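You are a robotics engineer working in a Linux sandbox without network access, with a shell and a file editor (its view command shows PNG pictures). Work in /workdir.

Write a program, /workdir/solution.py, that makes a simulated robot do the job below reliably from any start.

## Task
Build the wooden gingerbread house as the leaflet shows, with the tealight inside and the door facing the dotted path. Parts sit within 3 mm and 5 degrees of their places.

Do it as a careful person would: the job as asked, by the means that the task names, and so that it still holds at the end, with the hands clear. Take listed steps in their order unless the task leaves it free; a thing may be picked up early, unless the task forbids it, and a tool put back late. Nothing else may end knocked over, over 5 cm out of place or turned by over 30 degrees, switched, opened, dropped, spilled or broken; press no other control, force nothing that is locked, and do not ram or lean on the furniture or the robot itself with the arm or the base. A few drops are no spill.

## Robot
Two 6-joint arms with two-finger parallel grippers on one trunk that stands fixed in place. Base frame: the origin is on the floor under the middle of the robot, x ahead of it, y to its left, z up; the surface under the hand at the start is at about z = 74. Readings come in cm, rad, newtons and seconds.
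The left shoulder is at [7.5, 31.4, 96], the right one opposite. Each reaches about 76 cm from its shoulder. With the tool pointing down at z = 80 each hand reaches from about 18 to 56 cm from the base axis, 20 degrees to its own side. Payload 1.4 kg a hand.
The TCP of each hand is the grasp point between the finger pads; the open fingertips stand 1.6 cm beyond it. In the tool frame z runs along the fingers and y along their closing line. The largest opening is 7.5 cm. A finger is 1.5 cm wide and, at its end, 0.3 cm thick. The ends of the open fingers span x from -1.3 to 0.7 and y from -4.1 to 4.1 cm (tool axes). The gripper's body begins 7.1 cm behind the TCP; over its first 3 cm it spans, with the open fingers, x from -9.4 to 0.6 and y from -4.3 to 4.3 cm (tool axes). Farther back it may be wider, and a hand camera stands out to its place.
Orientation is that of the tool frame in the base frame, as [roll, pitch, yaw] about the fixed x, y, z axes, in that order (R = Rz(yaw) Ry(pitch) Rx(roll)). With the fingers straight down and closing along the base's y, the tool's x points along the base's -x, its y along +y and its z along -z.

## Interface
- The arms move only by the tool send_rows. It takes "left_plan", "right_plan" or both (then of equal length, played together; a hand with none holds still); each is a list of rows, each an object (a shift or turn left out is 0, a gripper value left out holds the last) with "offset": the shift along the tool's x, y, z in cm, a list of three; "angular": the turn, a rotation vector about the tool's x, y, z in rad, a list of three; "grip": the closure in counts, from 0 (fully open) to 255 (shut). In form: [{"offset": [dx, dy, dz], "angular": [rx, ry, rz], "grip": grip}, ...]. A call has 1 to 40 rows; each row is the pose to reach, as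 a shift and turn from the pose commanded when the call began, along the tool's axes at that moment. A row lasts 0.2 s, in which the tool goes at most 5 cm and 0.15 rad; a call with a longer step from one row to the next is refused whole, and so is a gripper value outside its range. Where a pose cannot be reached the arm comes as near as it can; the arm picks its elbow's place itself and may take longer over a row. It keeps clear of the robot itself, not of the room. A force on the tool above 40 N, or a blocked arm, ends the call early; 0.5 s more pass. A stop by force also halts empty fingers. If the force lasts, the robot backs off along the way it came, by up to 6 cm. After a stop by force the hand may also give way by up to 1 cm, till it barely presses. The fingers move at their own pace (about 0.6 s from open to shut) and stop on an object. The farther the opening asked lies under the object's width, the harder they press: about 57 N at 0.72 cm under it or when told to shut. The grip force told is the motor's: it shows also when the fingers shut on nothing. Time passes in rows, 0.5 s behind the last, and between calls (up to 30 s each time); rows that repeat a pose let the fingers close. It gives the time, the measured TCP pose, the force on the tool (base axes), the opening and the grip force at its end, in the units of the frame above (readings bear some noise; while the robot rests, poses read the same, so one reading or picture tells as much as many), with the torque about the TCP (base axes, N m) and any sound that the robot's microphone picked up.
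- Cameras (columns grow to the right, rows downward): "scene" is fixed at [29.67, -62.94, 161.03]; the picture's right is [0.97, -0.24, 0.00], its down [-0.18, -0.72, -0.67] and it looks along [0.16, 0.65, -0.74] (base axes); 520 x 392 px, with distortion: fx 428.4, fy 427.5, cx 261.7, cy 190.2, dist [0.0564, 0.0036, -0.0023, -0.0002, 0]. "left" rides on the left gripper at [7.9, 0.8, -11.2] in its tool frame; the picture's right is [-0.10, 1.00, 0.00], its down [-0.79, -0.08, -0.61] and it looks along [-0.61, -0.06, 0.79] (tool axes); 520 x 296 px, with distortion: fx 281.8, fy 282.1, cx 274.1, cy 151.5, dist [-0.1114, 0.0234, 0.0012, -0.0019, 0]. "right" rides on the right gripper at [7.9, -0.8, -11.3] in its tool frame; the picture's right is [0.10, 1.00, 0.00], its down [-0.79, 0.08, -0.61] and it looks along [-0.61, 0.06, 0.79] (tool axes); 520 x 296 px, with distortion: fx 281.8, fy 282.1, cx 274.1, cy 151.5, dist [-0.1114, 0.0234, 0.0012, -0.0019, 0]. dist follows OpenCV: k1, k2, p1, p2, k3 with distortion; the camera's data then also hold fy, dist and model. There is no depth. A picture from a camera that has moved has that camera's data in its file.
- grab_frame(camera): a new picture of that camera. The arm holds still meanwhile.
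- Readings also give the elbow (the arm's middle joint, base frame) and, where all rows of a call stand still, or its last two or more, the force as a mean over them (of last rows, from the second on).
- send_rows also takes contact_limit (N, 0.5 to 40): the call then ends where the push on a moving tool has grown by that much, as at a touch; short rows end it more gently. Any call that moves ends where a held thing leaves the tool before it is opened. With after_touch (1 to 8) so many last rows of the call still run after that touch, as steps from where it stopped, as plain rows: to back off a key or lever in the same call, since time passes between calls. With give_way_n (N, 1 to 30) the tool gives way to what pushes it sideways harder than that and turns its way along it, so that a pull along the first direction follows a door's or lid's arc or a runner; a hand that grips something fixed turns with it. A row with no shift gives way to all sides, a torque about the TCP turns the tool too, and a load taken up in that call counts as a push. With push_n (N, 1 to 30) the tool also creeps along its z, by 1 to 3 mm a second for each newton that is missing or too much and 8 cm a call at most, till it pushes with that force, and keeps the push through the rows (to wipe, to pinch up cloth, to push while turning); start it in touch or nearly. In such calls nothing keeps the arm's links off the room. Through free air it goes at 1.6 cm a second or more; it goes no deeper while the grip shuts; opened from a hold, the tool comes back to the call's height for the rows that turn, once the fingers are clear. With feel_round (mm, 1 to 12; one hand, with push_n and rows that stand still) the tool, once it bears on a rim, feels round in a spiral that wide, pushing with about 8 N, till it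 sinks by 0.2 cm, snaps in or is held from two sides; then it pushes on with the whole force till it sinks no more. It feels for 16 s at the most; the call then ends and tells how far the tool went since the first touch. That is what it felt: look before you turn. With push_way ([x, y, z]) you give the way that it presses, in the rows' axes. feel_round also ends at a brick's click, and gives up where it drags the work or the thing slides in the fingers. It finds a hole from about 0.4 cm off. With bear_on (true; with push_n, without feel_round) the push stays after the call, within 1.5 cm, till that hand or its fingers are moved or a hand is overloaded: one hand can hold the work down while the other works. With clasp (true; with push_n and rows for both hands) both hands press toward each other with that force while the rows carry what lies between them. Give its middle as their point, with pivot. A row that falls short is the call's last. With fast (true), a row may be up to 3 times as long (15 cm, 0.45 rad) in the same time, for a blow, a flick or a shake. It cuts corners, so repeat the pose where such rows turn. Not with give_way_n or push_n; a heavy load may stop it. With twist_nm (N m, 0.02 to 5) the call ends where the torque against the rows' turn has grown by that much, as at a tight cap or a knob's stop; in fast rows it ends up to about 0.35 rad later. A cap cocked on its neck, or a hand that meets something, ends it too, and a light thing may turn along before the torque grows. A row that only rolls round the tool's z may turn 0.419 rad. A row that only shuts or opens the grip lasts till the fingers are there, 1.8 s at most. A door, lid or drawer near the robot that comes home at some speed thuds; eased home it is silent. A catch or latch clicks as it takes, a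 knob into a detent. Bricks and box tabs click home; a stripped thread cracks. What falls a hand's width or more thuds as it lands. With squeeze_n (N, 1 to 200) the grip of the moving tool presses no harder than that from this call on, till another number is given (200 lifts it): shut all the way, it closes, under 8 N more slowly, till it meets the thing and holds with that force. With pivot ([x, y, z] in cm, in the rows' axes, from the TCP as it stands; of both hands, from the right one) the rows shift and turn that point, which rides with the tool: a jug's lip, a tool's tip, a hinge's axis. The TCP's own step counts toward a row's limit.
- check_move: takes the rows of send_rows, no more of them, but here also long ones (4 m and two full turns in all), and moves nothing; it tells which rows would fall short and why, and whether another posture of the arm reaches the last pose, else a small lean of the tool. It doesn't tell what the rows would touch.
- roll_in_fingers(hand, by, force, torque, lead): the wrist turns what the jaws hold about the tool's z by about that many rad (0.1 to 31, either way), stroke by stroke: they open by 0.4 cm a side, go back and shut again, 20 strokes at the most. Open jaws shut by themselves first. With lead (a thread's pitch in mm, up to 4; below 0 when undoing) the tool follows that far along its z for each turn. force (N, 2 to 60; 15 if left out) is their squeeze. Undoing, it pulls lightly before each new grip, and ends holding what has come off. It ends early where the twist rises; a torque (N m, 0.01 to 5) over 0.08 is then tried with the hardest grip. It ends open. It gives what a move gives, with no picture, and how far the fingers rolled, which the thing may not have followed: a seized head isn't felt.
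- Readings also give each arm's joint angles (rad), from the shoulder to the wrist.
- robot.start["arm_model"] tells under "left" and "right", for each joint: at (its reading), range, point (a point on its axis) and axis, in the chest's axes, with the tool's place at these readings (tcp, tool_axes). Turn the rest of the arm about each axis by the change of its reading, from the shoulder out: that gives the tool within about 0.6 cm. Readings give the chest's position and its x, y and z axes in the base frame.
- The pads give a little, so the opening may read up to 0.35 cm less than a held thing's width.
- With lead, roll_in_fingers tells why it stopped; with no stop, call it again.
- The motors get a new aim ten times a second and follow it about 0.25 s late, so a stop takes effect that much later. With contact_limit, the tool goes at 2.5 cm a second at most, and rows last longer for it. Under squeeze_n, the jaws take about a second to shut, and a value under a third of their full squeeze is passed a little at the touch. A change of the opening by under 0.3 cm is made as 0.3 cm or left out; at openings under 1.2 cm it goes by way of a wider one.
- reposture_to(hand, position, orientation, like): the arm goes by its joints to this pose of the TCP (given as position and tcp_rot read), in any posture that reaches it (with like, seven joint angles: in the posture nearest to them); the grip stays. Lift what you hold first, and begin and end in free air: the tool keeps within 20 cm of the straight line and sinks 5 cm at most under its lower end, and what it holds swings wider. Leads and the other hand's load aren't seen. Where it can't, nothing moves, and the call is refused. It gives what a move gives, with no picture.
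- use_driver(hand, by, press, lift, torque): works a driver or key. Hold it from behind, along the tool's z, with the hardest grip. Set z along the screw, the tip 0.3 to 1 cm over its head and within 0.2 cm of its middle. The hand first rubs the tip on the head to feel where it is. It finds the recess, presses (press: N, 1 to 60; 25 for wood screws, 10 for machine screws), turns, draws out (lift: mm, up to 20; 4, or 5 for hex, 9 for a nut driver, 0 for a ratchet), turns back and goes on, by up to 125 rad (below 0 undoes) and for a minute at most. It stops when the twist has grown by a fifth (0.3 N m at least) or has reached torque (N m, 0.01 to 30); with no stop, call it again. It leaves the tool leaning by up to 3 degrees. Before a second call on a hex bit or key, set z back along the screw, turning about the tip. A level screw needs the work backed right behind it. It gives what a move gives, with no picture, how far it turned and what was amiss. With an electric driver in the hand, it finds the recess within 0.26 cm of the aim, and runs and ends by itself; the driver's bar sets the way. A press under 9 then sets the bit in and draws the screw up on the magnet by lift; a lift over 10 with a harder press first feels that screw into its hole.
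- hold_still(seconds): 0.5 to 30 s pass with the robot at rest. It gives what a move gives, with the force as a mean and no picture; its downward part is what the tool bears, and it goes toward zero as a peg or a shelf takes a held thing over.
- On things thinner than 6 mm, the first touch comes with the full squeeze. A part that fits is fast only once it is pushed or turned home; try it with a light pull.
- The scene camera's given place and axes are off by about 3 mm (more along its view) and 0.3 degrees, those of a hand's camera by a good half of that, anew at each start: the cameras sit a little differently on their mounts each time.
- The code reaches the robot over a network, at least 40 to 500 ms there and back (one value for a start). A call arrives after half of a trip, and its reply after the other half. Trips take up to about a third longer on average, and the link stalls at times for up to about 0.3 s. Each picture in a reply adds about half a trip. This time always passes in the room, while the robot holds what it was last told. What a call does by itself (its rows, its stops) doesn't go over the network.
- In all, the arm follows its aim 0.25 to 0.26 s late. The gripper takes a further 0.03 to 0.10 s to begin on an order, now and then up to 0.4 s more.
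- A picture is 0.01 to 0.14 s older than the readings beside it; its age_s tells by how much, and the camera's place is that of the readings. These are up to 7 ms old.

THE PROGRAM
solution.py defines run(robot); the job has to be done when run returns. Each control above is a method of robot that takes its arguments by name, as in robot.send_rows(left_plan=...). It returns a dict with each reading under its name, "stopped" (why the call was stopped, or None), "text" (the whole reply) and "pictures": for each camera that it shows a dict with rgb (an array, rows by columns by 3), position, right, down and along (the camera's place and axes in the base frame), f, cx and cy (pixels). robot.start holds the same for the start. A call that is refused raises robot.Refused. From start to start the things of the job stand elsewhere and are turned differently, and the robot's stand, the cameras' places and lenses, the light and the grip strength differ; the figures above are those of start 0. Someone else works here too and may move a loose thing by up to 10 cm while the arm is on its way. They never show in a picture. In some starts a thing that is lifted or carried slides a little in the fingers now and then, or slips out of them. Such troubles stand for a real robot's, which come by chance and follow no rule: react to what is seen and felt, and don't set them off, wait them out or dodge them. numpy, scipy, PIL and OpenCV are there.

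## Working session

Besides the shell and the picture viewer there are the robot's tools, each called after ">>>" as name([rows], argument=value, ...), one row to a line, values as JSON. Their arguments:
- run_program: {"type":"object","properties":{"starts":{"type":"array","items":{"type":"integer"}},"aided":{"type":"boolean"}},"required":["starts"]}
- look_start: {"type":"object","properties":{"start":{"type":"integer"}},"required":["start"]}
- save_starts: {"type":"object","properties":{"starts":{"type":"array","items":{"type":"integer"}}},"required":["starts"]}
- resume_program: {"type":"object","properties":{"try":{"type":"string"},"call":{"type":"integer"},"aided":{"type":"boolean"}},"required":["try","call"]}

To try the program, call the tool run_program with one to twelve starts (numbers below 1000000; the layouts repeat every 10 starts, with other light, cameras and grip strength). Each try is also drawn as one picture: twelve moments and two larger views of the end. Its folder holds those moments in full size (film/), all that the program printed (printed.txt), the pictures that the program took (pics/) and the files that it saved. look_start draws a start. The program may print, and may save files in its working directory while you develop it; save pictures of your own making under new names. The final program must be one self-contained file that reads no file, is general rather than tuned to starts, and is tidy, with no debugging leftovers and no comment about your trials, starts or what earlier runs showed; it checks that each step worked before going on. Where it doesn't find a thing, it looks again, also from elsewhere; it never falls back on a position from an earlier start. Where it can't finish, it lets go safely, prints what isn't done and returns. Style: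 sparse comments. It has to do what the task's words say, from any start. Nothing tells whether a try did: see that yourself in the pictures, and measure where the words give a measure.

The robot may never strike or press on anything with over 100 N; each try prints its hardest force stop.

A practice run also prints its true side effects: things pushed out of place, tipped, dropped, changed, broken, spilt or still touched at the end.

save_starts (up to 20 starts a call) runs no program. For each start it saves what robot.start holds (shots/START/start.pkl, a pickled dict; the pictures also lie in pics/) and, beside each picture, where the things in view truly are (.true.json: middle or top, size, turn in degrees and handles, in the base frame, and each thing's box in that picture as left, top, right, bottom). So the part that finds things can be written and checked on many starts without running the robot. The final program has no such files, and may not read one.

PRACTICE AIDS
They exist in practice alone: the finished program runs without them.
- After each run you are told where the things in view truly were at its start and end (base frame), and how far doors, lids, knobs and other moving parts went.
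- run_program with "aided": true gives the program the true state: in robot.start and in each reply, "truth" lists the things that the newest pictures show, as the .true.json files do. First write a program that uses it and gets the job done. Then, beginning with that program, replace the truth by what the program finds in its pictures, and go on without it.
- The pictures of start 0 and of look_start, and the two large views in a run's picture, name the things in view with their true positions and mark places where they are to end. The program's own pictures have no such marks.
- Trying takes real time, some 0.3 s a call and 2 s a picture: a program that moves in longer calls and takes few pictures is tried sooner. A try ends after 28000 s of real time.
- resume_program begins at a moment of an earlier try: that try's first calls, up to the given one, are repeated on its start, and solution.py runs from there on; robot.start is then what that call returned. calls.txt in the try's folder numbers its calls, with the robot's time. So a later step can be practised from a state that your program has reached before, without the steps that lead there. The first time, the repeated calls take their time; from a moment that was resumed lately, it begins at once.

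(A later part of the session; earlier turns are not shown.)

```bash
cd /workdir && cat src/g_plan.py src/h_find.py src/i_see.py
```

```text
# ---------------------------------------------------------------- planning grips and ways

TABLE = 74.
ROUND = ('tealight', 'chimney', 'fir', 'lamp post')
WALLS = ('side wall', 'window gable', 'door gable')
RIDGE = FLOOR + APEX + .15
# The leaflet's order: part, its place on the base, and how deep it goes down along its own z.
STEPS = [('tealight', shift(z=FLOOR), .55),
         *(('side wall', shift(side * HALF_WIDTH, 0, FLOOR) @ spin(EZ, 90), 6) for side in SIDES),
         ('window gable', shift(0, HALF_LENGTH, FLOOR), 6), ('door gable', shift(0, -HALF_LENGTH, FLOOR), 6),
         *(('roof panel', shift(z=FLOOR + APEX) @ spin(EZ, yaw) @ spin(EY, SLOPE) @ shift(4.58), 1.1)
           for yaw in (0, 180)),
         ('ridge bar', shift(z=RIDGE), 1.55), ('chimney', shift(z=RIDGE + 1.05), 1.4),
         ('lamp post', shift(*LAMP_PEG, FLOOR), 1.25), *(('fir', shift(*at, FLOOR), 1.25) for at in FIR_PEGS)]
# Where the fingertips end on each part, and how wide it is there.
PINCH = {'tealight': (.75, 3.75), 'side wall': (3.8, .6), 'window gable': (10.7, .58), 'door gable': (10.7, .58),
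         'roof panel': (.8, 1.85), 'ridge bar': (1.25, .96), 'chimney': (1.3, 2.58), 'fir': (1.2, 3.2),
         'lamp post': (.55, 2.2)}
BACK_OFF, NO_MARGIN, MOST_TIP = 3.5, -.3, 7


def opening(name):
    return PINCH[name][1] + 1.6


def period(name):
    """The least turn about its z, in degrees, that leaves a part as it was."""
    return 15 if name in ROUND else 360 if name == 'roof panel' else 180


def tipped(degrees):
    """A wall can lean a little in its slot, to meet a hand that is at the end of its reach."""
    return shift(z=1.7) @ spin(EX, degrees) @ shift(z=-1.7)


def grip_on(part, taken):
    """The hand's pose at a part, with a wall never tipped so far that it jams."""
    tip = (np.arcsin(part.T[2, 1]) + np.arctan(taken[2, 1] / taken[1, 1])) / DEG if part.name in WALLS else 0
    return part.T @ tipped(np.clip(tip, -MOST_TIP, MOST_TIP) - tip) @ taken


class Grips:
    """The ways to hold a part. Those of one family differ only by a symmetry of the part."""

    def __init__(self, name):
        low = PINCH[name][0]
        pitches, yaws, places, tips = range(0, 56, 5), range(0, 360, 15), [0], [0]
        if name == 'side wall':
            pitches, yaws, places, tips = range(10, 61, 5), (90, 270), (-1.5, 0, 1.5), np.linspace(-1, 1, 9) * MOST_TIP
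        elif name in WALLS:
            pitches, yaws = range(0, 76, 3), (90, 270)
        elif name == 'chimney':
            pitches = [*pitches, 58, 61]
        options = list(itertools.product(pitches, yaws, places, tips))
        families = [(pitch, yaw % period(name), place) for pitch, yaw, place, tip in options]
        self.family = np.unique(families, axis=0, return_inverse=True)[1].ravel()
        held, taken, cost = [], [], []
        for pitch, yaw, place, tip in options:
            height = low + .25 * np.cos(pitch * DEG) + .4 * np.sin(pitch * DEG)
            # Taken higher up, a small part leaves the flat hand's camera room over the table.
            height += .2 * max(pitch - 55, 0) * (name not in WALLS)
            held.append(spin(EZ, yaw - 90 * (name == 'side wall')) @ shift(place, 0, height)
                        @ aimed(0, pitch) @ shift(-.15, 0, -1.35))
            taken.append(tipped(tip) @ held[-1])
            cost.append(.002 * pitch + .05 * abs(place) + .015 * abs(tip) + .007 * tip ** 2)
        self.held, self.taken, self.cost = np.array(held), np.array(taken), np.array(cost)
        self.tipped = np.array(options)[:, 3] != 0

    def pair(self, first, second):
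        """The best grip of the first scores with the best of its family among the second."""
        least = np.minimum(first[:, None], second)
        total = least + .1 * (first[:, None] + second) - self.cost[:, None]
        total[(self.family[:, None] != self.family) | (least < .6 * NO_MARGIN)] = -np.inf
        return total.max(), self.taken[total.max(1).argmax()]


def pinched(name, T):
    """A part's pose in the hand, once the fingers have centred and squared it."""
    across = T[:3, :3] @ T[1, :3].round() if name in WALLS else unit(EY - T[1, 2] * T[:3, 2])
    point = apply(T, (0, 0, PINCH[name][0] + .5))
    return shift(*point * (1, 0, 1)) @ pose(turn(np.cross(across, EY))) @ shift(*-point) @ T


def filling(solids):
    """Points all through the boxes round these solids."""
    grids = [itertools.product(*(np.linspace(a, b, int(b - a) + 2)
                                 for a, b in zip(solid.corners.min(0), solid.corners.max(0)))) for solid in solids]
    return np.array(list(itertools.chain(*grids)))


def clearances(centres, radii, bodies, enough=2.5):
    """How far each ball stays from the table and the bodies."""
    shape = centres.shape[:-1]
    centres, radii = centres.reshape(-1, 3), np.broadcast_to(radii, shape).ravel()
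    room = np.minimum(centres[:, 2] - TABLE - radii, enough)

    def around(corners, points, reach):
        low, high = corners.min(0), corners.max(0)
        return (abs(points - (low + high) / 2) - (high - low) / 2).max(1) < reach

    for body in bodies:
        near = np.flatnonzero(around(body.corners(), centres, radii + body.margin + enough))
        local, size = apply(inv(body.T), centres[near]), radii[near] + body.margin
        for solid in body.solids if len(near) else ():
            close = around(solid.corners, local, size + room[near])
            room[near[close]] = np.minimum(room[near[close]], solid.distance(local[close]) - size[close])
    return room.reshape(shape)


def roominess(arm, q, width, bodies):
    """Clearance as a share of what is wanted: little at the fingertips, more toward the wrist."""
    centres, radii = arm.balls(q, width, laden=False)
    tips = apply(inv(arm.T), arm.balls(arm.q, width, laden=False)[0]) - (0, 0, 1.6)
    wanted = np.minimum(.2 + .08 * np.hypot(tips[:, 0], tips[:, 2]), 1.6)
    return (clearances(centres, radii, bodies) / wanted).min(-1)


def grip_scores(arm, name, tools, lift, bodies):
    """Rates tool poses at a part, with the way in and the lift; below zero the margins are used up."""
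    raised = tools.copy()
    raised[:, :3, 3] += lift
    q = arm.joints_for(np.array([tools, tools @ shift(z=-BACK_OFF / 2), tools @ shift(z=-BACK_OFF), raised]))
    score = np.minimum(arm.ease(q).min(0) / .15, 1)
    fine = score > NO_MARGIN
    if fine.any() and bodies:
        least = np.minimum(score[fine], roominess(arm, q[:, fine], opening(name), bodies).min(0) + NO_MARGIN)
        score[fine] = least + .1 * score[fine] * (least > 0)
    return score


def tucked(arm, swing):
    """The readings of an arm that is drawn in and up."""
    return arm.post(swing, 27, 102, 5)


def route(arm, goal, bodies, wanted):
    """The shortest clear way to these readings through some likely stops, or None."""
    ends = np.array([arm.q, goal])
    balls, radii = arm.balls(ends, arm.width)
    tight = clearances(balls, radii, bodies)

    def clear(path):
        centres = arm.balls(path, arm.width)[0]
        # Near both ends the way need be no wider than they are.
        beyond = np.maximum(norm(centres - balls[:, None], axis=-1) - 4, 0)
        allowed = (np.minimum(.7 * tight, tight)[:, None] - .1 + .2 * beyond).min(0)
        return (clearances(centres, radii, bodies) >= np.minimum(allowed, wanted)).all(-1)

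    stops = []
    for q in ends:
        T, swing = arm.pose_at(q), heading(arm.linkage.frames(q)[1][0])
        near = [shift(*apply(spin(EZ, swing), (ahead, 0, rise))) @ T for rise in (4, 9, 15, 22) for ahead in (0, -8, 4)]
        stops += [*arm.joints_for(np.array(near + [T @ shift(z=-6)])), tucked(arm, arm.outward * swing)]
        stops += list(q + chance.normal(size=(12, 6)) * .2)
    stops = np.array(stops)[arm.ease(np.array(stops)) > -.02]
    stops = np.vstack([ends, stops[clear(stops)]])
    tips = arm.pose_at(stops)[:, :3, 3]
    costs = norm(tips[:, None] - tips, axis=2) + 10 * norm(stops[:, None] - stops, axis=2) + 4

    @functools.cache
    def passable(a, b):
        return clear(np.linspace(stops[a], stops[b], int(costs[a, b] / 2))).all()

    for _ in range(400):
        way, onward = [0], dijkstra(costs, indices=1, return_predecessors=True)[1]
        while way[-1] != 1:
            if onward[way[-1]] < 0:
                return None
            way.append(onward[way[-1]])
        blocked = next((leg for leg in zip(way, way[1:]) if not passable(*leg)), None)
        if blocked is None:
            return list(stops[way[1:]])
        costs[blocked] = costs[blocked[::-1]] = 0
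    return None


# ---------------------------------------------------------------- finding things

SIGHT = pose(np.transpose([EY, EZ, EX]))
WORKPLACE = (17, -48), (80, 58)


def on_table(spots):
    """Poses from rows of x, y and heading."""
    T = np.tile(np.eye(4), (len(spots), 1, 1))
    T[:, :3, :3], T[:, :2, 3], T[:, 2, 3] = about(EZ, spots[:, 2]), spots[:, :2], TABLE
    return T


def spot_of(T):
    return np.array([[*T[:2, 3], heading(T) * DEG]])


class Backdrop:
    """A picture's colours, measured against the cloth, and where no known body shows in it."""

    def __init__(self, view, bodies):
        self.view, self.camera = view, view.T
        owner = draw(view.lens, view.T, [(body.solids, body.T) for body in bodies])[2][::Lens.FINE, ::Lens.FINE]
        free = cv2.erode(np.float32(owner < 0), np.ones((5, 5)), borderValue=0)
        table = np.mgrid[30:66:2, -40:50:2, TABLE:TABLE + 1].reshape(3, -1).T
        seen = sampled(np.dstack([view.rgb, free]), view.pixels(table)[None])[0]
        cloth = np.median(seen[seen[:, 3] > .5, :3], 0) if (seen[:, 3] > .5).sum() > 20 else CLOTH
        self.layers = np.dstack([shades(cv2.GaussianBlur(view.rgb, (0, 0), .7) * np.float32(CLOTH) / cloth), free])


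def shades(rgb):
    return (np.log(rgb + 25) @ np.array([[.3, 1.1, .5], [.3, -1.1, .5], [.3, 0, -1]])).astype(np.float32)


class Search:
    """Looks for a group of shapes by the colours at points on them and on the cloth around."""

    LENS = Lens(dict(rgb=np.empty((64, 64)), f=160, fy=160, cx=31.5, cy=31.5, dist=np.zeros(5)))

    def __init__(self, pieces, is_round=False):
        corners = np.vstack([apply(T, solid.corners) for solids, T in pieces for solid in solids])
        self.pieces, self.is_round, self.middle = pieces, is_round, (corners.min(0) + corners.max(0)) / 2
        self.radius = norm(corners - self.middle, axis=1).max()
        self.pattern = functools.cache(self.pattern)

    def pattern(self, azimuth, slope):
        halo = .45 + .06 * self.radius
        far = 5.2 * (self.radius + halo)
        camera = shift(*self.middle) @ spin(EZ, azimuth) @ spin(EY, slope) @ shift(-far) @ SIGHT
        colour, depth, owner = draw(self.LENS, camera, self.pieces)
        scale = 320 / far
        near = cv2.erode(depth, cv2.getStructuringElement(cv2.MORPH_ELLIPSE, (2 * int(halo * scale) + 1,) * 2))
        colour = shades(cv2.GaussianBlur(colour, (0, 0), .15 * scale))
        telling = (norm(colour - cv2.GaussianBlur(colour, (0, 0), scale), axis=2) + .08) * (near < 1e3)
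        some = np.random.default_rng(0).choice(telling.size, 500, p=telling.ravel() / telling.sum(dtype=float))
        points = self.LENS.grid.reshape(3, -1).T[some] * np.where(owner < 0, near, depth).ravel()[some, None]
        return apply(camera, points), colour.reshape(-1, 3)[some]

    def compare(self, backdrop, spots, count=500):
        poses = on_table(spots)
        way = poses[:, :3, :3] @ self.middle + poses[:, :3, 3] - backdrop.camera[:3, 3]
        azimuth = np.arctan2(way[:, 1], way[:, 0])
        if self.is_round:
            poses[:, :3, :3] = about(EZ, azimuth)
        azimuth = 0 * azimuth if self.is_round else azimuth - spots[:, 2]
        slope = np.arcsin(-way[:, 2] / norm(way, axis=1))
        kinds = (np.round(azimuth / DEG / 20) % 18 * 10 + np.round(slope / DEG / 12)).astype(int)
        poses, results = (inv(backdrop.camera) @ poses).astype(np.float32), np.zeros((2, len(spots)))
        for kind in np.unique(kinds):
            points, wanted = (part[:count] for part in self.pattern(kind // 10 * 20, kind % 10 * 12))
            for mine in np.array_split(np.flatnonzero(kinds == kind), (kinds == kind).sum() // 20000 + 1):
                seen = points.astype(np.float32) @ poses[mine, :3, :3].swapaxes(1, 2) + poses[mine, None, :3, 3]
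                seen = sampled(backdrop.layers, backdrop.view.lens.pixels(seen))
                results[:, mine] = agreement(seen[..., :3], wanted, seen[..., 3:])
        return results

    def scores(self, backdrop, spots, count=500):
        alike, shown = self.compare(backdrop, spots, count)
        return alike * np.interp(shown, (.3, .55, 1), (0, .9, 1))

    def best(self, backdrop, region, most=3):
        """The likeliest poses on the table within the region's corners, each with its score."""
        step = np.array([.5, .5, 7]) if self.is_round else np.array([1, 1, min(1.6 / self.radius, .25)])
        spots = np.mgrid[region[0][0]:region[1][0]:step[0], region[0][1]:region[1][1]:step[1],
                         0:2 * np.pi:step[2]].reshape(3, -1).T
        middles = backdrop.view.pixels(np.c_[spots[:, :2], np.full(len(spots), TABLE + self.middle[2])])
        spots = spots[(abs(middles / backdrop.view.lens.size[::-1] - .5) < .5).all(1)]
        if not len(spots):
            return []
        spots = spots[np.argsort(-self.scores(backdrop, spots, 40))[:2500]]
        spots, found, rng = spots[np.argsort(-self.scores(backdrop, spots, 200))], [], np.random.default_rng(0)
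        while len(spots) and len(found) < 2 * most + 2:
            spot = spots[0]
            spots = spots[(norm(spots[:, :2] - spot[:2], axis=1) > 2) | (np.cos(spots[:, 2] - spot[2]) < .8)]
            for size in (.6, .3, .12):
                tries = np.vstack([spot, spot + size * step * rng.normal(size=(60, 3))])
                scores = self.scores(backdrop, tries)
                spot = tries[scores.argmax()]
            found.append((scores.max(), on_table(spot[None])[0]))
        return sorted(found, key=lambda pair: -pair[0])[:most]


def agreement(seen, wanted, free):
    """How alike in pattern and contrast the free samples are, and what share of them is free."""
    total = free.sum(1, keepdims=True) + 1e-3
    a, b = (colours - (colours * free).sum(1, keepdims=True) / total for colours in (seen, wanted))
    ab, aa, bb = ((x * y * free).sum((1, 2)) + 1e-6 for x, y in ((a, b), (a, a), (b, b)))
    return ab / (aa * bb) ** .25 / np.sqrt((aa + bb) / 2), total[:, 0, 0] / free.shape[1]


# ---------------------------------------------------------------- keeping track of the kit

KIT = ['base', 'holder', 'roof panel', 'roof panel', 'tealight', 'lamp post', 'fir', 'fir', 'ridge bar', 'chimney']
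SLOTS = [('side wall', -5.8, -2.4), ('side wall', 5.8, -2.4), ('door gable', -5.8, 2.4), ('window gable', 5.8, 2.4)]
# How far a piece may be from where it is expected, in cm and degrees along its own axes.
ON_TABLE, IN_HOLDER = np.array([(.15, .15, .002, .01, .01, 1), (.3, .06, .02, 3, .3, 1)])
IN_HAND, IN_PLACE = np.array([(.1, .1, .1, 1, 1, 1), (.1, .1, .08, 1.2, 1.2, 1)])
ASKEW, SLIP = np.array([(.15, .15, .2, 3, 3, 1), (.5, .03, .5, .7, 7, .7)])


class Thing(Body):
    """A piece of the kit: on the table, in the holder, in a hand or on the base."""

    def __init__(self, name):
        self.name, self.frame, self.depth, self.origin = name, Frame(np.eye(4)), 0, None
        super().__init__(SHAPES[name], self.frame)
        self.put(None, ON_TABLE)

    def put(self, under, play, home=None):
        self.frame.T = self.T if under is None else inv(under.T) @ self.T
        self.chain = (self.frame,) if under is None else (under, self.frame)
        self.play, self.home = play * [1, 1, 1, 1, 1, .01 if self.name in ROUND else 1], home

    def lay(self, play):
        self.put(None, play)
        self.frame.T = on_table(spot_of(self.T))[0]


def share(things):
    return sum(thing.matched for thing in things) / max(sum(thing.edges for thing in things), 1)


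class Room:
    """Where the arms and the pieces are, as the pictures tell."""

    def __init__(self, robot):
        self.robot, self.built, self.minded = robot, [], None
        self.arms = {side: Arm(robot, side) for side in ('left', 'right')}
        self.things = [Thing(name) for name in KIT]
        self.lost, (self.base, self.holder) = list(self.things), self.things[:2]
        for name, x, y in SLOTS:
            wall = Thing(name)
            wall.frame.T = wall.origin = shift(x, y, .8)
            wall.put(self.holder.frame, IN_HOLDER, wall.origin)
            self.things.append(wall)

    def all(self, *names):
        return [thing for thing in self.things if thing.name in names]

    def riders(self, *carriers):
        return [thing for thing in self.things if any(carrier.frame in thing.chain for carrier in carriers)]

    def other(self, arm):
        return next(other for other in self.arms.values() if other is not arm)

    def fixed(self, *left_out):
        shelf = Body([SHELF], Frame(np.eye(4)), tracked=False, margin=1.5)
        return [thing for thing in self.things if thing not in left_out] + [shelf]

    def bodies(self, *left_out):
        arms = [body for arm in self.arms.values() for body in arm.bodies()]
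        return self.fixed(*self.riders(*self.lost, *left_out)) + arms

    def view(self, arm):
        """A picture, taken once the hand has come to rest."""
        for slack in (1, 1.5, 2, 2):
            picture = self.robot.grab_frame(camera=arm.side)['pictures'][arm.side]
            if within(arm.reading @ arm.mount.prior, camera_pose(picture), (.14, .14, .14, .35, .35, .35), slack):
                break
            arm.read(self.robot.hold_still(seconds=.5))
        return View(picture, arm.tool, arm.mount)

    def look(self, *arms):
        """Updates all poses from new pictures; a change that spoils the plan is trouble."""
        before = {thing: thing.T for thing in self.things if len(thing.chain) == 1 and thing not in self.lost}
        self.study([self.view(arm) for arm in arms])
        moved = [thing for thing, T in before.items() if norm(gap(thing.T, T)[:3]) > 1.5]
        moved += [thing for thing in self.riders(*self.lost) if thing is self.minded]
        if moved and self.minded:
            raise Trouble(f'the {moved[0].name} has moved')

    def study(self, views):
        for thing in self.things:
            thing.frame.loosen(thing.play, thing.home)
        for arm in self.arms.values():
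            arm.expect()
        for view in views:
            if np.trace(view.chain[0].cover[:3, :3]) > .25 ** 2:
                hunt([view], self.bodies(), view.chain[0])
        fit(views, self.bodies())
        for arm in self.arms.values():
            if arm.held:
                self.follow_slip(views, arm.held)
        self.lost += [thing for thing in self.things if thing not in self.lost and self.gone(views, thing)]
        for thing in [thing for thing in self.things if thing in self.lost]:
            if self.seek(views, thing):
                self.lost.remove(thing)
        self.sort_gables(views)
        for arm in self.arms.values():
            arm.learn()

    def backup(self):
        """Returns a call that undoes all changes of pose from now on."""
        items = self.things + [thing.frame for thing in self.things] + [arm.tool for arm in self.arms.values()]
        saved = [(item, dict(vars(item))) for item in items]
        return lambda: [vars(item).update(values) for item, values in saved]

    def follow_slip(self, views, part):
        undo, before, back = self.backup(), part.matched, inv(part.frame.T)
        carry = np.kron(np.eye(2), back[:3, :3])
        carry[:3, 3:] = skew(back[:3, 3]) @ back[:3, :3]
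        part.frame.loosen(carry @ np.diag(sizes(SLIP) ** 2) @ carry.T)
        hunt(views, self.bodies(), part.frame)
        if not within(part.frame.prior, part.frame.T, 1.5 * IN_HAND):
            part.frame.loosen(2 * part.play)
            fit(views, self.bodies())
        if part.matched < 1.1 * before + 10:
            undo()

    def sort_gables(self, views):
        pair = self.all(*WALLS[1:])
        edges, before = sum(gable.edges for gable in pair), share(pair)
        if all(gable in self.riders(self.holder) for gable in pair) and edges > 150 and before < .8:
            undo = self.backup()
            for gable, slot in zip(pair, [gable.origin for gable in pair[::-1]]):
                gable.origin = gable.home = gable.frame.T = slot
                gable.frame.loosen(gable.play)
            fit(views, self.bodies())
            if share(pair) < before + .12:
                undo()

    def search(self, thing):
        return Search([(rider.solids, inv(thing.T) @ rider.T) for rider in self.riders(thing)], thing.name in ROUND)

    def gone(self, views, thing):
        """Whether a thing on the table is plainly missing from its place."""
        group = self.riders(thing)
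        edges = sum(rider.edges for rider in group)
        if len(thing.chain) > 1 or edges < 25 or share(group) > .6:
            return False
        search = self.search(thing)
        alike, shown = np.hstack([search.compare(Backdrop(view, self.bodies(thing)), spot_of(thing.T))
                                  for view in views])
        if (shown > .55).any() and alike[shown > .55].max() < min(.6, 1.05 - share(group)):
            return True
        return edges > 50 and share(group) < .3

    def seek(self, views, thing):
        """Searches the pictures for a lost thing; a likely place has to stand a fit."""
        search, group, undo, found = self.search(thing), self.riders(thing), self.backup(), []
        for view in views:
            for score, T in search.best(Backdrop(view, self.bodies()), WORKPLACE):
                if score > (.42 if thing is self.base else .6):
                    thing.frame.T = T
                    thing.frame.loosen(thing.play * [10, 10, 1, 1, 1, 5])
                    fit(views, self.bodies() + group, ((10, 6), (5, 3), (3, 2)))
                    score = search.scores(Backdrop(view, self.bodies()), spot_of(thing.T))[0]
                    if score > .6 and score + share(group) / 2 > .97:
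                        found.append((score + share(group), self.backup()))
                    undo()
        if found:
            max(found, key=lambda pair: pair[0])[1]()
        return bool(found)
```

```bash
cd /workdir && cat src/j_job.py; cat dev/build.py dev/hook.py dev/sub.py dev/e0.py dev/sum.sh
```

```text
# ---------------------------------------------------------------- the job

HOVER = .3
# Posts to look from: swing, reach, height, pitch, roll and twist.
SURVEY = [(-25, 28, 100, 5), (-25, 34, 94, 22, 12, -15), (-5, 30, 96, 0, -15, -30), (0, 38, 100, 18),
          (-50, 30, 102, 5), (-40, 42, 101, 15), (22, 28, 100, 5)]


def grip_tolerance(name):
    return (.3, .1, .2, 2, 4, 2) if name == 'side wall' else (.15, .1, .15, 2, 4, 8 if name in ROUND else 3)


def fit_tolerance(name):
    if name in ROUND:
        return .08, .08, .15, 2, 2, 30
    return (.1, .1, .15, 1.5, .8, .8) if name in WALLS else (.1, .07, .15, 1, 2, .7)


def sits(name, place, T, slack=1.):
    return within(place, T, (.3, .3, .25, 4, 4, 180 if name in ROUND else 4), slack)


def knowledge(picture, camera, part, bodies):
    """What a picture from there would tell about the part's pose among the other bodies."""
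    eye = Frame(camera)
    edges = Edges(View(picture, eye), [part] + bodies, most=150)
    H = np.diag(np.tile(sizes([1, 1, 1, 10, 10, 10]) ** -2, 2))
    if len(edges.owner):
        J = edges.slopes([part.chain[0], eye]) * np.minimum(edges.strength, 1.2)[:, None]
        H += J.T @ J / 4
    return np.linalg.inv(np.linalg.inv(H)[:6, :6])


class Job(Room):
    def __init__(self, robot):
        super().__init__(robot)
        self.grips = {name: Grips(name) for name in PINCH}

    # ---- moving

    def move(self, arm, q, widths=(2, 1)):
        """Goes to these joint readings if there is a clear way."""
        for wanted in widths:
            stops = route(arm, q, self.fixed(arm.held) + self.other(arm).bodies(), wanted)
            if stops is not None:
                arm.travel(stops)
                return True
        return False

    def park(self, arm):
        goal = tucked(arm, 45)
        return abs(arm.q - goal).max() < .1 or self.move(arm, goal)

    def set_jaws(self, arm, width):
        if width > arm.width + .2 and clearances(*arm.balls(arm.q, width), self.fixed()).min() < .5:
            self.park(arm)
        arm.jaws(width)

    def go(self, arm, q):
        other = self.other(arm)
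        if arm.ease(q) < -.05 or clearances(*arm.balls(q, arm.width), self.fixed(arm.held)).min() < 0:
            raise Trouble(f'{arm.side} arm: cannot get there')
        if clearances(*arm.balls(q, arm.width), other.bodies(), 6).min() > 5 and self.move(arm, q, [2]):
            return
        if not self.park(other) and self.park(arm):
            self.park(other)
        if clearances(*arm.balls(q, arm.width), other.bodies()).min() < 1 or not self.move(arm, q):
            raise Trouble(f'{arm.side} arm: no clear way')

    def approach(self, arm, q, focus):
        """Goes there by way of a look from farther off, in case something has been moved."""
        posts = self.posts(arm, focus, (25, 40, 55), (30,), self.fixed(arm.held))
        if len(posts):
            self.go(arm, posts[norm(posts - q, axis=1).argmin()])
            self.look(arm)
        self.go(arm, q)

    def align(self, arm, riding, goal, tolerance, eyes):
        """Moves and looks by turns till the hand, or what it holds, is at the goal."""
        for slack in (1, 1, 1.2, 1.5, 2, 3):
            arm.reach(inv(arm.T) @ riding.T, goal(), tolerance)
            self.look(*eyes)
            if within(goal(), riding.T, tolerance, slack):
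                return
        raise Trouble(f'{arm.side} arm: cannot be lined up')

    # ---- looking round

    def sight(self, arm):
        """Finds the base with one hand; gives the hand's place as seen from the base, and as read."""
        for post in SURVEY:
            self.go(arm, arm.post(*post))
            view = self.view(arm)
            arm.expect()
            if self.seek([view], self.base):
                return apply(inv(self.base.T), arm.tool.T[:3, 3]), arm.T[:3, 3]
        raise Trouble('the base is not to be seen')

    def begin(self):
        """The hands' readings are better in place than in turn, so it takes both to fix the base."""
        seen, read = np.transpose([self.sight(arm) for arm in self.arms.values()], (1, 0, 2)) @ (1, 1j, 0)
        yaw = np.angle((read[1] - read[0]) / (seen[1] - seen[0]))
        spot = (read - seen * np.exp(1j * yaw)).mean()
        self.base.frame.T = shift(spot.real, spot.imag, TABLE) @ spin(EZ, yaw / DEG)
        self.lost.remove(self.base)
        for arm in self.arms.values():
            pictures = [self.robot.start['pictures'][arm.side]]
            for post in SURVEY[:3]:
                self.go(arm, arm.post(*post))
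                view = self.view(arm)
                pictures.append(view.picture)
                arm.find_mount(pictures)
                self.study([view])

    def posts(self, arm, focus, slopes, distances, obstacles, room=3.5):
        """Readings that aim the hand's camera at the focus, from all round."""
        cameras = np.array([shift(*focus) @ spin(EZ, azimuth) @ spin(EY, slope) @ shift(-far) @ spin(EX, roll)
                            for azimuth in range(-120, 121, 15) for slope in slopes
                            for far in distances for roll in (-25, 0, 25)]) @ SIGHT @ spin(EX, 8)
        posts = arm.joints_for(cameras @ inv(arm.mount.T))
        posts = posts[arm.ease(posts) > .03]
        return posts[clearances(*arm.balls(posts, arm.width), obstacles, room + .1).min(-1) > room]

    def scan(self, x, y):
        """Looks down on a spot of the table, rather with the nearer hand and rather with an empty one."""
        arm = max(self.arms.values(), key=lambda arm: arm.outward * y + 12 * chance.normal() - 20 * bool(arm.held))
        if not arm.held:
            self.set_jaws(arm, WIDEST)
        posts = self.posts(arm, (x, y, TABLE), (45, 60, 75), (32, 38), self.fixed(arm.held))
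        posts = posts[arm.pose_at(posts)[:, 2, 3] > TABLE + 17]
        if len(posts):
            self.go(arm, chance.choice(posts))
            self.look(arm)

    def survey(self):
        """Looks round till nothing is missing: where it was seen last, then ever farther from there."""
        for thing in list(self.lost):
            last = np.clip(thing.T[:2, 3], *WORKPLACE)
            spots = sorted(itertools.product((32, 60), (-28, 2, 32)), key=lambda spot: norm(spot - last))
            for spot in [last, last + 5 * chance.normal(size=2), *spots]:
                if thing in self.lost:
                    with contextlib.suppress(Trouble):
                        self.scan(*spot)
                if any(arm.has_lost() for arm in self.arms.values()):
                    raise Trouble('a part slipped out')
        if self.base in self.lost:
            raise Trouble('the base is not to be seen')

    def watch(self, arm, part, hover, seat, elsewhere):
        """Puts the other hand's camera where it best sees the part come down; gives the arms to look with."""
        watcher, riding = self.other(arm), inv(part.frame.T)
        poses = arm.joints_for(np.array([hover @ riding, seat @ riding, seat @ riding @ shift(z=-BACK_OFF)]))
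        obstacles = self.fixed() + [body for q in (arm.q, *poses) for body in arm.bodies(q)]
        posts = self.posts(watcher, apply(hover, (0, 0, 1)), range(10, 61, 10), (24, 29, 35), obstacles, 2.4)
        if clearances(*watcher.balls(watcher.q, watcher.width), obstacles).min() > 2.4:
            posts = np.vstack([watcher.q, posts])

        ghost = Body(part.solids, Frame(hover))
        scenery = [Body(thing.solids, Frame(thing.T), tracked=thing in self.riders(self.minded))
                   for thing in self.things if thing is not part] + arm.bodies(poses[0])
        pictures = self.robot.start['pictures']
        known = knowledge(pictures[arm.side], hover @ riding @ arm.mount.T, ghost, scenery)

        def doubt(q):
            camera = watcher.pose_at(q) @ watcher.mount.T
            more = knowledge(pictures[watcher.side], camera, ghost, scenery + watcher.bodies(q))
            spread = np.diag(np.linalg.inv(known + more)) / sizes(fit_tolerance(part.name)) ** 2
            habit = .6 if (q == watcher.q).all() else 1
            if elsewhere and camera[:3, 2] @ (watcher.T @ watcher.mount.T)[:3, 2] > .85:
                habit = 6
            return spread[:5 if part.name in ROUND else 6].sum() * habit

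        picks = list(posts[:1])
        for _ in range(min(24, len(posts) - 1)):
            picks.append(posts[norm(posts[:, None] - np.array(picks), axis=2).min(1).argmax()])
        for q in sorted(picks, key=doubt):
            if self.move(watcher, q, [2]):
                return arm, watcher
        if not self.park(watcher):
            raise Trouble(f'{watcher.side} arm: no clear way back')
        return arm,

    # ---- taking

    def lift_of(self, part):
        if part in self.riders(self.base):
            return (part.depth + 1) * part.T[:3, 2]
        return (3 if part.name in WALLS else 2.2) * EZ

    def taking(self, arm, part):
        grips = self.grips[part.name]
        scores = grip_scores(arm, part.name, part.T @ grips.taken, self.lift_of(part), self.fixed(part))
        return np.where(grips.tipped & (part in self.riders(self.base)), -1, scores)

    def fetch(self, name, end, drop, relays=2):
        """Takes a part with a grip that also reaches its place, if need be by way of the other hand."""
        grips = self.grips[name]
        parts = [part for part in self.all(name) if part not in self.built + self.riders(*self.lost)]
        if not parts:
            raise Trouble(f'the {name} is not to be seen')
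        parts = [part for part in parts if part.T[2, 3] > max(other.T[2, 3] for other in parts) - .25]
        first = {(arm, part): self.taking(arm, part) for arm in self.arms.values() for part in parts}
        last = {(arm, part): grip_scores(arm, name, end @ grips.held, drop, self.fixed(part)) for arm, part in first}
        arm, part = max(first, key=lambda pair: grips.pair(first[pair], last[pair])[0])
        score, taken = grips.pair(first[arm, part], last[arm, part])
        if score < .15 and relays and name not in WALLS and self.relay(first, last, score + .1):
            return self.fetch(name, end, drop, relays - 1)
        if score < .15 and relays and name == 'side wall' and len(parts) == 2:
            # Standing in the opposite slot, the wall offers more grips than in the holder.
            place, depth = STEPS[2][1:]
            self.place(self.fetch(name, self.seat(name, place), drop, 0), place, depth)
            self.built.pop()
            return self.fetch(name, end, drop, 0)
        if score == -np.inf:
            raise Trouble(f'no hand reaches both the {name} and its place')
        self.pick(arm, part, taken)
        return arm

    def relay(self, first, last, least):
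        """Sets a part down where a hand can take it with a better grip, if there is such a spot."""
        taker = max(last, key=lambda pair: last[pair].max())[0]
        giver, part = max(first, key=lambda pair: first[pair].max() + .3 * (pair[0] is not taker))
        grips, others = self.grips[part.name], self.fixed(part)

        def rated(spot, bodies):
            given, taken = grips.pair(first[giver, part], grip_scores(giver, part.name, spot @ grips.held, 2 * EZ, bodies))
            onward = grips.pair(grip_scores(taker, part.name, spot @ grips.taken, 2 * EZ, bodies), last[taker, part])[0]
            weaker = min(given, onward)
            return weaker + .1 * (given + onward) - .01 * abs(spot[0, 3] - 38), weaker, taken, spot

        raised = [Body(body.solids, Frame(shift(z=2.5) @ body.T)) for body in others]
        points = filling(part.solids) + (0, 0, 2.5)
        spots = [shift(x, y, TABLE) @ spin(EZ, yaw) for x in range(28, 49, 4) for y in range(-20, 21, 4)
                 for yaw in range(0, period(part.name), 30)]
        spots = [spot for spot in spots if clearances(apply(spot, points), 0, raised).min() > 2]
        spots.sort(key=lambda spot: -rated(spot, [])[0])
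        options = [option for option in (rated(spot, others) for spot in spots[:30]) if option[1] > least]
        if options:
            taken, spot = max(options, key=lambda option: option[0])[2:]
            self.pick(giver, part, taken)
            self.set_down(giver, spot)
        return bool(options)

    def stand_off(self, arm, tool):
        steps = (3.5, 0), (2.5, 2), (0, 4), (1.5, 0), (0, 2), (0, 0)
        q = arm.joints_for(np.array([shift(z=rise) @ tool @ shift(z=-BACK_OFF - back) for back, rise in steps]))
        q = q[arm.ease(q) >= min(0, arm.ease(q[-1]))]
        return q[np.minimum(clearances(*arm.balls(q, arm.width), self.fixed()).min(-1), 1.3).argmax()]

    def pick(self, arm, part, taken):
        name, self.minded = part.name, part
        self.set_jaws(arm, opening(name))
        self.approach(arm, self.stand_off(arm, grip_on(part, taken)), part.T[:3, 3])
        self.look(arm)
        for back in (BACK_OFF, 0):
            arm.way_out = arm.T
            self.align(arm, arm.tool, lambda: grip_on(part, taken) @ shift(z=-back), grip_tolerance(name), [arm])
        arm.jaws(0)
        if not -.45 < arm.width - PINCH[name][1] < .3:
            self.lost += [carrier for carrier in (part, self.holder) if carrier.frame is part.chain[0]]
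            raise Trouble(f'the {name} is not in the fingers')
        if len(part.chain) == 1:
            part.origin = part.T
        arm.way_out = shift(*self.lift_of(part)) @ arm.T
        part.put(arm.tool, 2 * IN_HAND)
        arm.held, part.frame.T = part, pinched(name, part.frame.T)
        arm.withdraw()
        self.look(arm)
        part.put(arm.tool, IN_HAND)

    # ---- placing

    def face(self, arm, seat, drop):
        """Of the part's like sides, counts that one as its front which is easiest to bring to the seat."""
        part = arm.held
        frames = np.array([part.frame.T @ spin(EZ, yaw) for yaw in range(0, 360, period(part.name))])
        scores = grip_scores(arm, part.name, seat @ np.linalg.inv(frames), drop, self.fixed(part))
        part.frame.T = frames[scores.argmax()]
        return scores.max() > NO_MARGIN

    def set_down(self, arm, spot):
        part = arm.held
        self.face(arm, spot, 2 * EZ)
        self.go(arm, arm.joints_for(shift(z=2) @ spot @ inv(part.frame.T)))
        self.look(arm)
        arm.way_out = arm.T
        self.align(arm, part, lambda: shift(z=.5) @ spot, (.6, .6, .25, 1.5, 1.5, 5), [arm])
        arm.slide(shift(z=TABLE - part.T[2, 3] - .25) @ arm.T, pace=.3, free=False)
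        self.look(arm)
        part.lay(2 * ON_TABLE)
        arm.release()
        self.look(arm)
        part.put(None, ON_TABLE)

    def put_back(self, arm):
        part = arm.held
        if part.name not in WALLS:
            return self.set_down(arm, part.origin)
        self.minded = self.holder
        self.face(arm, self.holder.T @ part.origin, 3 * EZ)
        self.insert(arm, lambda: self.holder.T @ part.origin, 1.4)
        part.put(self.holder.frame, IN_HOLDER, part.origin)
        arm.release()

    def seat(self, name, place):
< truncated lines 308-309 >
...['ridge bar']}.get(name, ())
        carriers, step = self.all(*under), np.zeros(6)
        if carriers:
            points = np.array([(place[0, 3], thing.home[1, 3], place[2, 3]) for thing in carriers])
            real = np.array([apply(thing.frame.T @ inv(thing.home), point) for thing, point in zip(carriers, points)])
            step[:3] = (real - points).mean(0)
            if len(carriers) == 2:
                step[3:] = np.cross(unit(points[1] - points[0]), unit(real[1] - real[0]))
        return self.base.T @ nudged(place, step)

    def insert(self, arm, seat, depth):
        """Lowers the held part into a seat of that depth; gives the arms that see it."""
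        part = arm.held

        def hover():
            drift = arm.dip(apply(seat(), (0, 0, depth)), -seat()[:3, 2])[1]
            return shift(*-HOVER * drift) @ seat() @ shift(*aside, depth + HOVER)

        self.approach(arm, arm.joints_for(seat() @ shift(z=depth + 1.5) @ inv(part.frame.T)), seat()[:3, 3])
        self.set_jaws(self.other(arm), WIDEST)
        for attempt in range(6):
            if attempt % 2 == 0:
                eyes = self.watch(arm, part, seat() @ shift(z=depth + HOVER), seat(), elsewhere=attempt > 0)
            aside = .015 * attempt * chance.normal(size=2)
            self.look(*eyes)
            self.align(arm, part, hover, fit_tolerance(part.name), eyes)
            arm.way_out = shift(*.4 * seat()[:3, 2]) @ arm.T
            self.sink(arm, seat, depth, eyes)
            if sits(part.name, seat(), part.T, 1.2):
                return eyes
            arm.withdraw()
        raise Trouble(f'the {part.name} does not go in')

    def sink(self, arm, seat, depth, eyes):
        """Enters by the shoulder alone, which adds no scatter, goes on straight, and presses where the part catches."""
        part, stalls = arm.held, 0
        height = offset(seat(), part.T)[2]
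        while height > .12 + .07 * stalls and stalls < 3 and norm(offset(seat(), part.T)[:2]) < .6:
            down, wanted = -seat()[:3, 2], min(height - .15, depth - .25)
            if stalls:
                arm.press(part.T[:3, 3], (1 + 4 * stalls) * down)
            elif height > depth - .25:
                arm.turn_by((height - depth + .5) * arm.dip(part.T[:3, 3], down)[0], free=False)
            else:
                stride = min(1.5, height + .2)
                wanted = height - .4 * stride
                arm.slide(seat() @ shift(z=height - stride) @ inv(part.T) @ arm.T, pace=.4, free=False)
            self.look(*eyes)
            height = offset(seat(), part.T)[2]
            stalls = stalls + 1 if height > wanted else 0

    def place(self, arm, place, depth):
        part, self.minded = arm.held, self.base
        seat = functools.partial(self.seat, part.name, place)
        if not self.face(arm, seat(), (depth + 1.5) * seat()[:3, 2]):
            self.put_back(arm)
            raise Trouble(f'this grip does not bring the {part.name} to its place')
        eyes = self.insert(arm, seat, depth)
        part.put(self.base.frame, 3 * IN_PLACE)
        part.depth = depth
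        arm.release()
        self.look(*eyes)
        if not sits(part.name, place, part.frame.T):
            raise Trouble(f'the {part.name} does not sit right')
        part.put(self.base.frame, IN_PLACE, place)
        self.built.append(part)

    # ---- the whole

    def recover(self):
        self.minded = None
        for arm in self.arms.values():
            if arm.has_lost():
                arm.held.lay(ASKEW)
                self.lost.append(arm.held)
                arm.held = None
            if not arm.held and arm.way_out is not None and arm.reply[arm.side + '_gripper_force'] > 10:
                arm.jaws(min(arm.width + 1.6, WIDEST))
            arm.withdraw()

    def build(self, name, place, depth):
        for tries_left in range(6, -1, -1):
            try:
                self.recover()
                self.survey()
                end = self.seat(name, place)
                busy = [arm for arm in self.arms.values() if arm.held]
                return self.place(busy[0] if busy else self.fetch(name, end, (depth + 1.5) * end[:3, 2]), place, depth)
            except Trouble:
                if not tries_left:
                    raise

    def leave(self):
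        for arm in self.arms.values():
            with contextlib.suppress(Trouble):
                self.recover()
                if arm.held:
                    self.put_back(arm)
        for arm in 2 * list(self.arms.values()):
            with contextlib.suppress(Trouble):
                self.park(arm)


def run(robot):
    job = Job(robot)
    try:
        job.begin()
        for step in STEPS:
            job.build(*step)
    except Trouble as trouble:
        print(f'Stopped: {trouble}. Not in place:', ', '.join(step[0] for step in STEPS[len(job.built):]))
    job.leave()
"""build.py [experiment.py [RUN CALL]]"""
import sys,glob,pickle,base64
src=''.join(open(f).read() for f in sorted(glob.glob('/workdir/src/*.py')))
if len(sys.argv)>1:
    src+=open('/workdir/dev/hook.py').read()+open(sys.argv[1]).read()
if len(sys.argv)>2:
    recs=[]
    with open(glob.glob(f'/workdir/runs/{sys.argv[2]}*')[0]+'/snaps.pkl','rb') as f:
        try:
            while 1:recs.append(pickle.load(f))
        except EOFError:pass
    start=[r for r in recs if 'start' in r][0]['start'];start.pop('truth',0)
    for p in start['pictures'].values():p['rgb']=p['rgb'].shape
    r=[r for r in recs if r['call']==int(sys.argv[3]) and 'after' in r][-1]
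    src+='RESUME=%r\n'%base64.b64encode(pickle.dumps(dict(start=start,after=r['after'],call=r['call'])))
compile(src,'s','exec')
open('/workdir/solution.py','w').write(src)


# ================================================================ development only
import pickle, time, traceback, os, sys
np.set_printoptions(precision=2, suppress=True, linewidth=200)
LOG = open('log.txt', 'w', buffering=1)
T0 = time.time()
def say(*a): print('%5.0f c%-4d' % (time.time() - T0, PROXY.count if PROXY else 0), *a, file=LOG)
PROXY = None
SNAPS = open('snaps.pkl', 'wb')
class Proxy:
    def __init__(s, robot): s.robot, s.count, s.start, s.Refused, s.truth, s.pics = robot, 0, robot.start, robot.Refused, {}, []
    def __getattr__(s, name):
        def call(**k):
            s.count += 1
            r = getattr(s.robot, name)(**k)
            if name == 'grab_frame':
                c = k['camera']; s.pics.append((s.count, c, {a: b for a, b in r['pictures'][c].items() if a != 'rgb'})); s.last_truth = r.get('truth')
            elif r.get('stopped') or any('out of reach' in x for x in r): say('STOP', name, r.get('stopped'), [x for x in r if 'out of reach' in x])
            extra = [x for x in r if 'sound' in x or 'heard' in x]
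            if extra: say('SOUND', {x: r[x] for x in extra})
            return r
        return call
ARM_KEYS = 'drag sag bias doubt q slack aim width reading way_out'.split()
def snapshot(job):
    frames = {a.tool: a.side for a in job.arms.values()}; frames.update({t.frame: i for i, t in enumerate(job.things)})
    return pickle.loads(pickle.dumps(dict(
        arms={n: dict({k: getattr(a, k) for k in ARM_KEYS}, tool=a.tool.T, mount=a.mount.T, held=job.things.index(a.held) if a.held else None) for n, a in job.arms.items()},
        things=[dict(name=t.name, T=t.frame.T, under=frames[t.chain[0]] if len(t.chain) > 1 else None, play=t.play, home=t.home, depth=t.depth, origin=t.origin, edges=t.edges, matched=t.matched) for t in job.things],
        built=[job.things.index(t) for t in job.built], lost=[job.things.index(t) for t in job.lost])))
def restore(job, s):
    job.things = [Thing(t['name']) for t in s['things']]; job.base, job.holder = job.things[:2] or (0, 0)
    for t, d in zip(job.things, s['things']):
        u = d['under']; t.play, t.home, t.depth, t.origin, t.frame.T = d['play'], d['home'], d['depth'], d.get('origin'), d['T']
        if u is not None: t.chain = (job.arms[u].tool if isinstance(u, str) else job.things[u].frame, t.frame)
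    for n, d in s['arms'].items():
        a = job.arms[n]
        for k in ARM_KEYS: setattr(a, k, d[k].copy() if hasattr(d.get(k), 'copy') else d.get(k))
        if len(a.bias) == 15: a.bias = np.insert(a.bias, 9, .003); a.doubt = np.insert(np.insert(a.doubt, 9, 0, 0), 9, 0, 1); a.doubt[9, 9] = .001 ** 2; a.slack /= .003
        a.tool.T, a.mount.T, a.held = d['tool'], d['mount'], None if d['held'] is None else job.things[d['held']]
    job.built, job.lost = [job.things[i] for i in s['built']], [job.things[i] for i in s.get('lost', [])]
def six(v): return '[%s]' % ' '.join(['%.2f' % x for x in v[:3]] + ['%.1f' % (x / DEG) for x in v[3:]])
def wrap(cls, name, before=None, after=None):
    old = getattr(cls, name)
    def new(self, *a, **k):
        x = before(self, *a, **k) if before else None
        r = old(self, *a, **k)
        if after: after(self, x, r, *a, **k)
        return r
    setattr(cls, name, new)
def after_study(job, before, r, views, *a, **k):
    pics = [next(x for x in PROXY.pics[::-1] if job.arms[x[1]].tool is v.chain[0]) for v in views]
    pickle.dump(dict(kind='look', call=PROXY.count, pics=pics, before=before, after=snapshot(job)), SNAPS); SNAPS.flush()
    say('  look', '+'.join(c[0] for n, c, p in pics), ' '.join('%s:%d/%d' % (t.name[:2], t.matched, t.edges) for t in job.things if t.edges > 40 and t not in job.riders(*job.lost)),
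        '|', ' '.join(a.side[0] + six(a.tool.moved()) for a in job.arms.values() if any(c == a.side for n, c, p in pics)),
        *['| held' + six(offset(before['things'][job.things.index(a.held)]['T'], a.held.frame.T)) for a in job.arms.values() if a.held], *['LOST ' + t.name for t in job.lost])
wrap(Room, 'study', lambda job, *a, **k: snapshot(job), after_study)
_within = within
def within(goal, T, tolerance, share=1.):
    r = _within(goal, T, tolerance, share)
    who = sys._getframe(1).f_code.co_name
    if who == 'align' or who == 'sits' and share == 1: say('    ' + who, six(offset(goal, T)), 'ok' if r else '')
    return r
wrap(Job, 'pick', lambda job, arm, part, taken: say('PICK', arm.side, part.name, part.T[:3, 3], 'tool z', (part.T @ taken)[:3, 2]))
wrap(Job, 'place', lambda job, arm, *a: say('PLACE', arm.held.name))
wrap(Job, 'put_back', lambda job, arm, *a: say('!PUT BACK', arm.held.name))
wrap(Job, 'watch', None, lambda job, x, r, arm, *a, **k: say('  watcher', len(r), (job.other(arm).T @ job.other(arm).mount.T)[:3, 3], (job.other(arm).T @ job.other(arm).mount.T)[:3, 2]))
wrap(Arm, 'jaws', None, lambda arm, x, r, w: say('  jaws', arm.side, w, '->', arm.width, arm.reply[arm.side + '_gripper_force']))
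wrap(Arm, 'travel', None, lambda arm, x, r, stops, **k: stops and say('  travel', arm.side, len(stops), 'to', arm.T[:3, 3], 'qerr', ((arm.q - stops[-1]) * 1000).round().astype(int)))
wrap(Arm, 'slide', lambda arm, goal, **k: offset(goal, arm.T), lambda arm, x, r, goal, **k: say('    slide', six(x), '->', six(offset(goal, arm.T)), 'F', arm.reply[arm.side + '_force'], 'w', arm.width))
wrap(Arm, 'turn_by', lambda arm, step, free=True: arm.q, lambda arm, x, r, step, free=True: free or say('    dip', (step[:2] * 1000).round(), '->', ((arm.q - x) * 1000).round(), 'F', arm.reply[arm.side + '_force']))
wrap(Arm, 'press', lambda arm, p, f: arm.q, lambda arm, x, r, p, f: say('    press %.0f' % norm(f), ((arm.q - x) * 1000).round()))
wrap(Job, 'sink', lambda *a: say('  sink'), lambda *a: say('  sunk'))
def after_seat(job, x, r, name, place):
    for a in job.arms.values():
        if a.held and getattr(job, '_told', None) != PROXY.count and PROXY.pics and PROXY.pics[-1][0] == PROXY.count: job._told = PROXY.count; say('    part', six(offset(r, a.held.T)))
wrap(Job, 'seat', None, after_seat)
def after_follow(arm, x, r, path, free=True):
    pickle.dump(dict(kind='move', side=arm.side, call=PROXY.count, free=free, q0=x[0], drag=x[1], sag=x[2], slack=x[3], path=np.array(path), q1=arm.q, aim=arm.aim, force=arm.reply[arm.side + '_force'], held=arm.held.name if arm.held else None), SNAPS)
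wrap(Arm, 'follow', lambda arm, *a, **k: (arm.q.copy(), arm.drag.copy(), arm.sag.copy(), arm.slack), after_follow)
wrap(Arm, 'find_mount', None, lambda arm, x, r, p: say('  mount', arm.side, six(arm.mount.moved())))
wrap(Job, 'relay', lambda job, f, l, least: say('RELAY', least))
wrap(Job, 'begin', lambda job: mark(job, -1))
wrap(Job, 'build', lambda job, *a: mark(job, len(job.built)), lambda job, *a: report(job))
wrap(Job, 'recover', lambda job: pickle.dump(dict(kind='state', call=PROXY.count, after=snapshot(job)), SNAPS))
wrap(Room, 'seek', lambda job, v, t: t.T, lambda job, x, r, v, t: r and say('  %sfound' % '!'[:int(x[2, 3] > 1)], t.name, x[:2, 3], '->', t.T[:2, 3], '%.1f' % heading(t.T)))
wrap(Room, 'gone', None, lambda job, x, r, v, t: r and say('  !gone', t.name, t.matched, t.edges))
wrap(Room, 'follow_slip', lambda job, v, p: (p.frame.T, p.matched), lambda job, x, r, v, p: x[0] is p.frame.T or say('  !slip', six(offset(x[0], p.frame.T)), x[1], '->', p.matched))
wrap(Trouble, '__init__', lambda e, *a: say('!TROUBLE', *a))
def mark(job, step):
    pickle.dump(dict(kind='step', step=step, call=PROXY.count, after=snapshot(job), **({'start': dict(PROXY.start)} if not hasattr(job, '_marked') else {})), SNAPS); SNAPS.flush()
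    job._marked = 1; say('STEP', step)
def report(job):
    say('   built', ' '.join(t.name[:2] + six(offset(t.home, t.frame.T)) for t in job.built[-3:]), 'play', [round(a.play * 1e3, 1) for a in job.arms.values()])
experiment = run
def run(robot):
    global PROXY
    PROXY = Proxy(robot)
    try: experiment(PROXY)
    except Exception: say('!CRASH', traceback.format_exc()); print('crash')
    say('END')
def resumed(robot):
    import base64
    d = pickle.loads(base64.b64decode(RESUME)); start = d['start']
    for p in start['pictures'].values(): p['rgb'] = np.zeros(p['rgb'], np.uint8)
    class Still:
        Refused = robot.Refused
        def reposture_to(s, **k): return start
    still = Still(); still.start = start; robot.start = start
    job = Job(still); job.robot = robot; robot.count = d['call']
    for a in job.arms.values(): a.robot = robot
    restore(job, d['after']); mark(job, -1)
    return job
def sub(p,*pairs):
    p='/workdir/src/'+p if '/' not in p else p
    s=open(p).read()
    for a,b in pairs:
        if isinstance(a,tuple):
            i=s.index(a[0]);k=s.index(a[1],i) if a[1] else len(s);s=s[:i]+b+s[k:]
        else:
            assert s.count(a)==1,(p,a,s.count(a));s=s.replace(a,b)
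    open(p,'w').write(s)
#!/bin/bash
# sum.sh RUN : events of every start of a batch
for d in /workdir/runs/$1_*; do echo -n "== ${d##*start} "; grep -E '!|STOP|SOUND|STEP|END' $d/log.txt | grep -v -E 'c[0-9] +!found base|it sank and bears' | awk '{ $1=""; print }' | sed -E 's/ c[0-9]+ STEP (.*)/S\1/; s/!found (.*) \[.*->.*/found \1/; s/!//; s/TROUBLE /T:/' | cut -c1-70 | uniq -f1 | tr '\n' ';' | sed -E 's/(S-?[0-9]+;)+(S[0-9]+;)/\2/g'; echo; done
```

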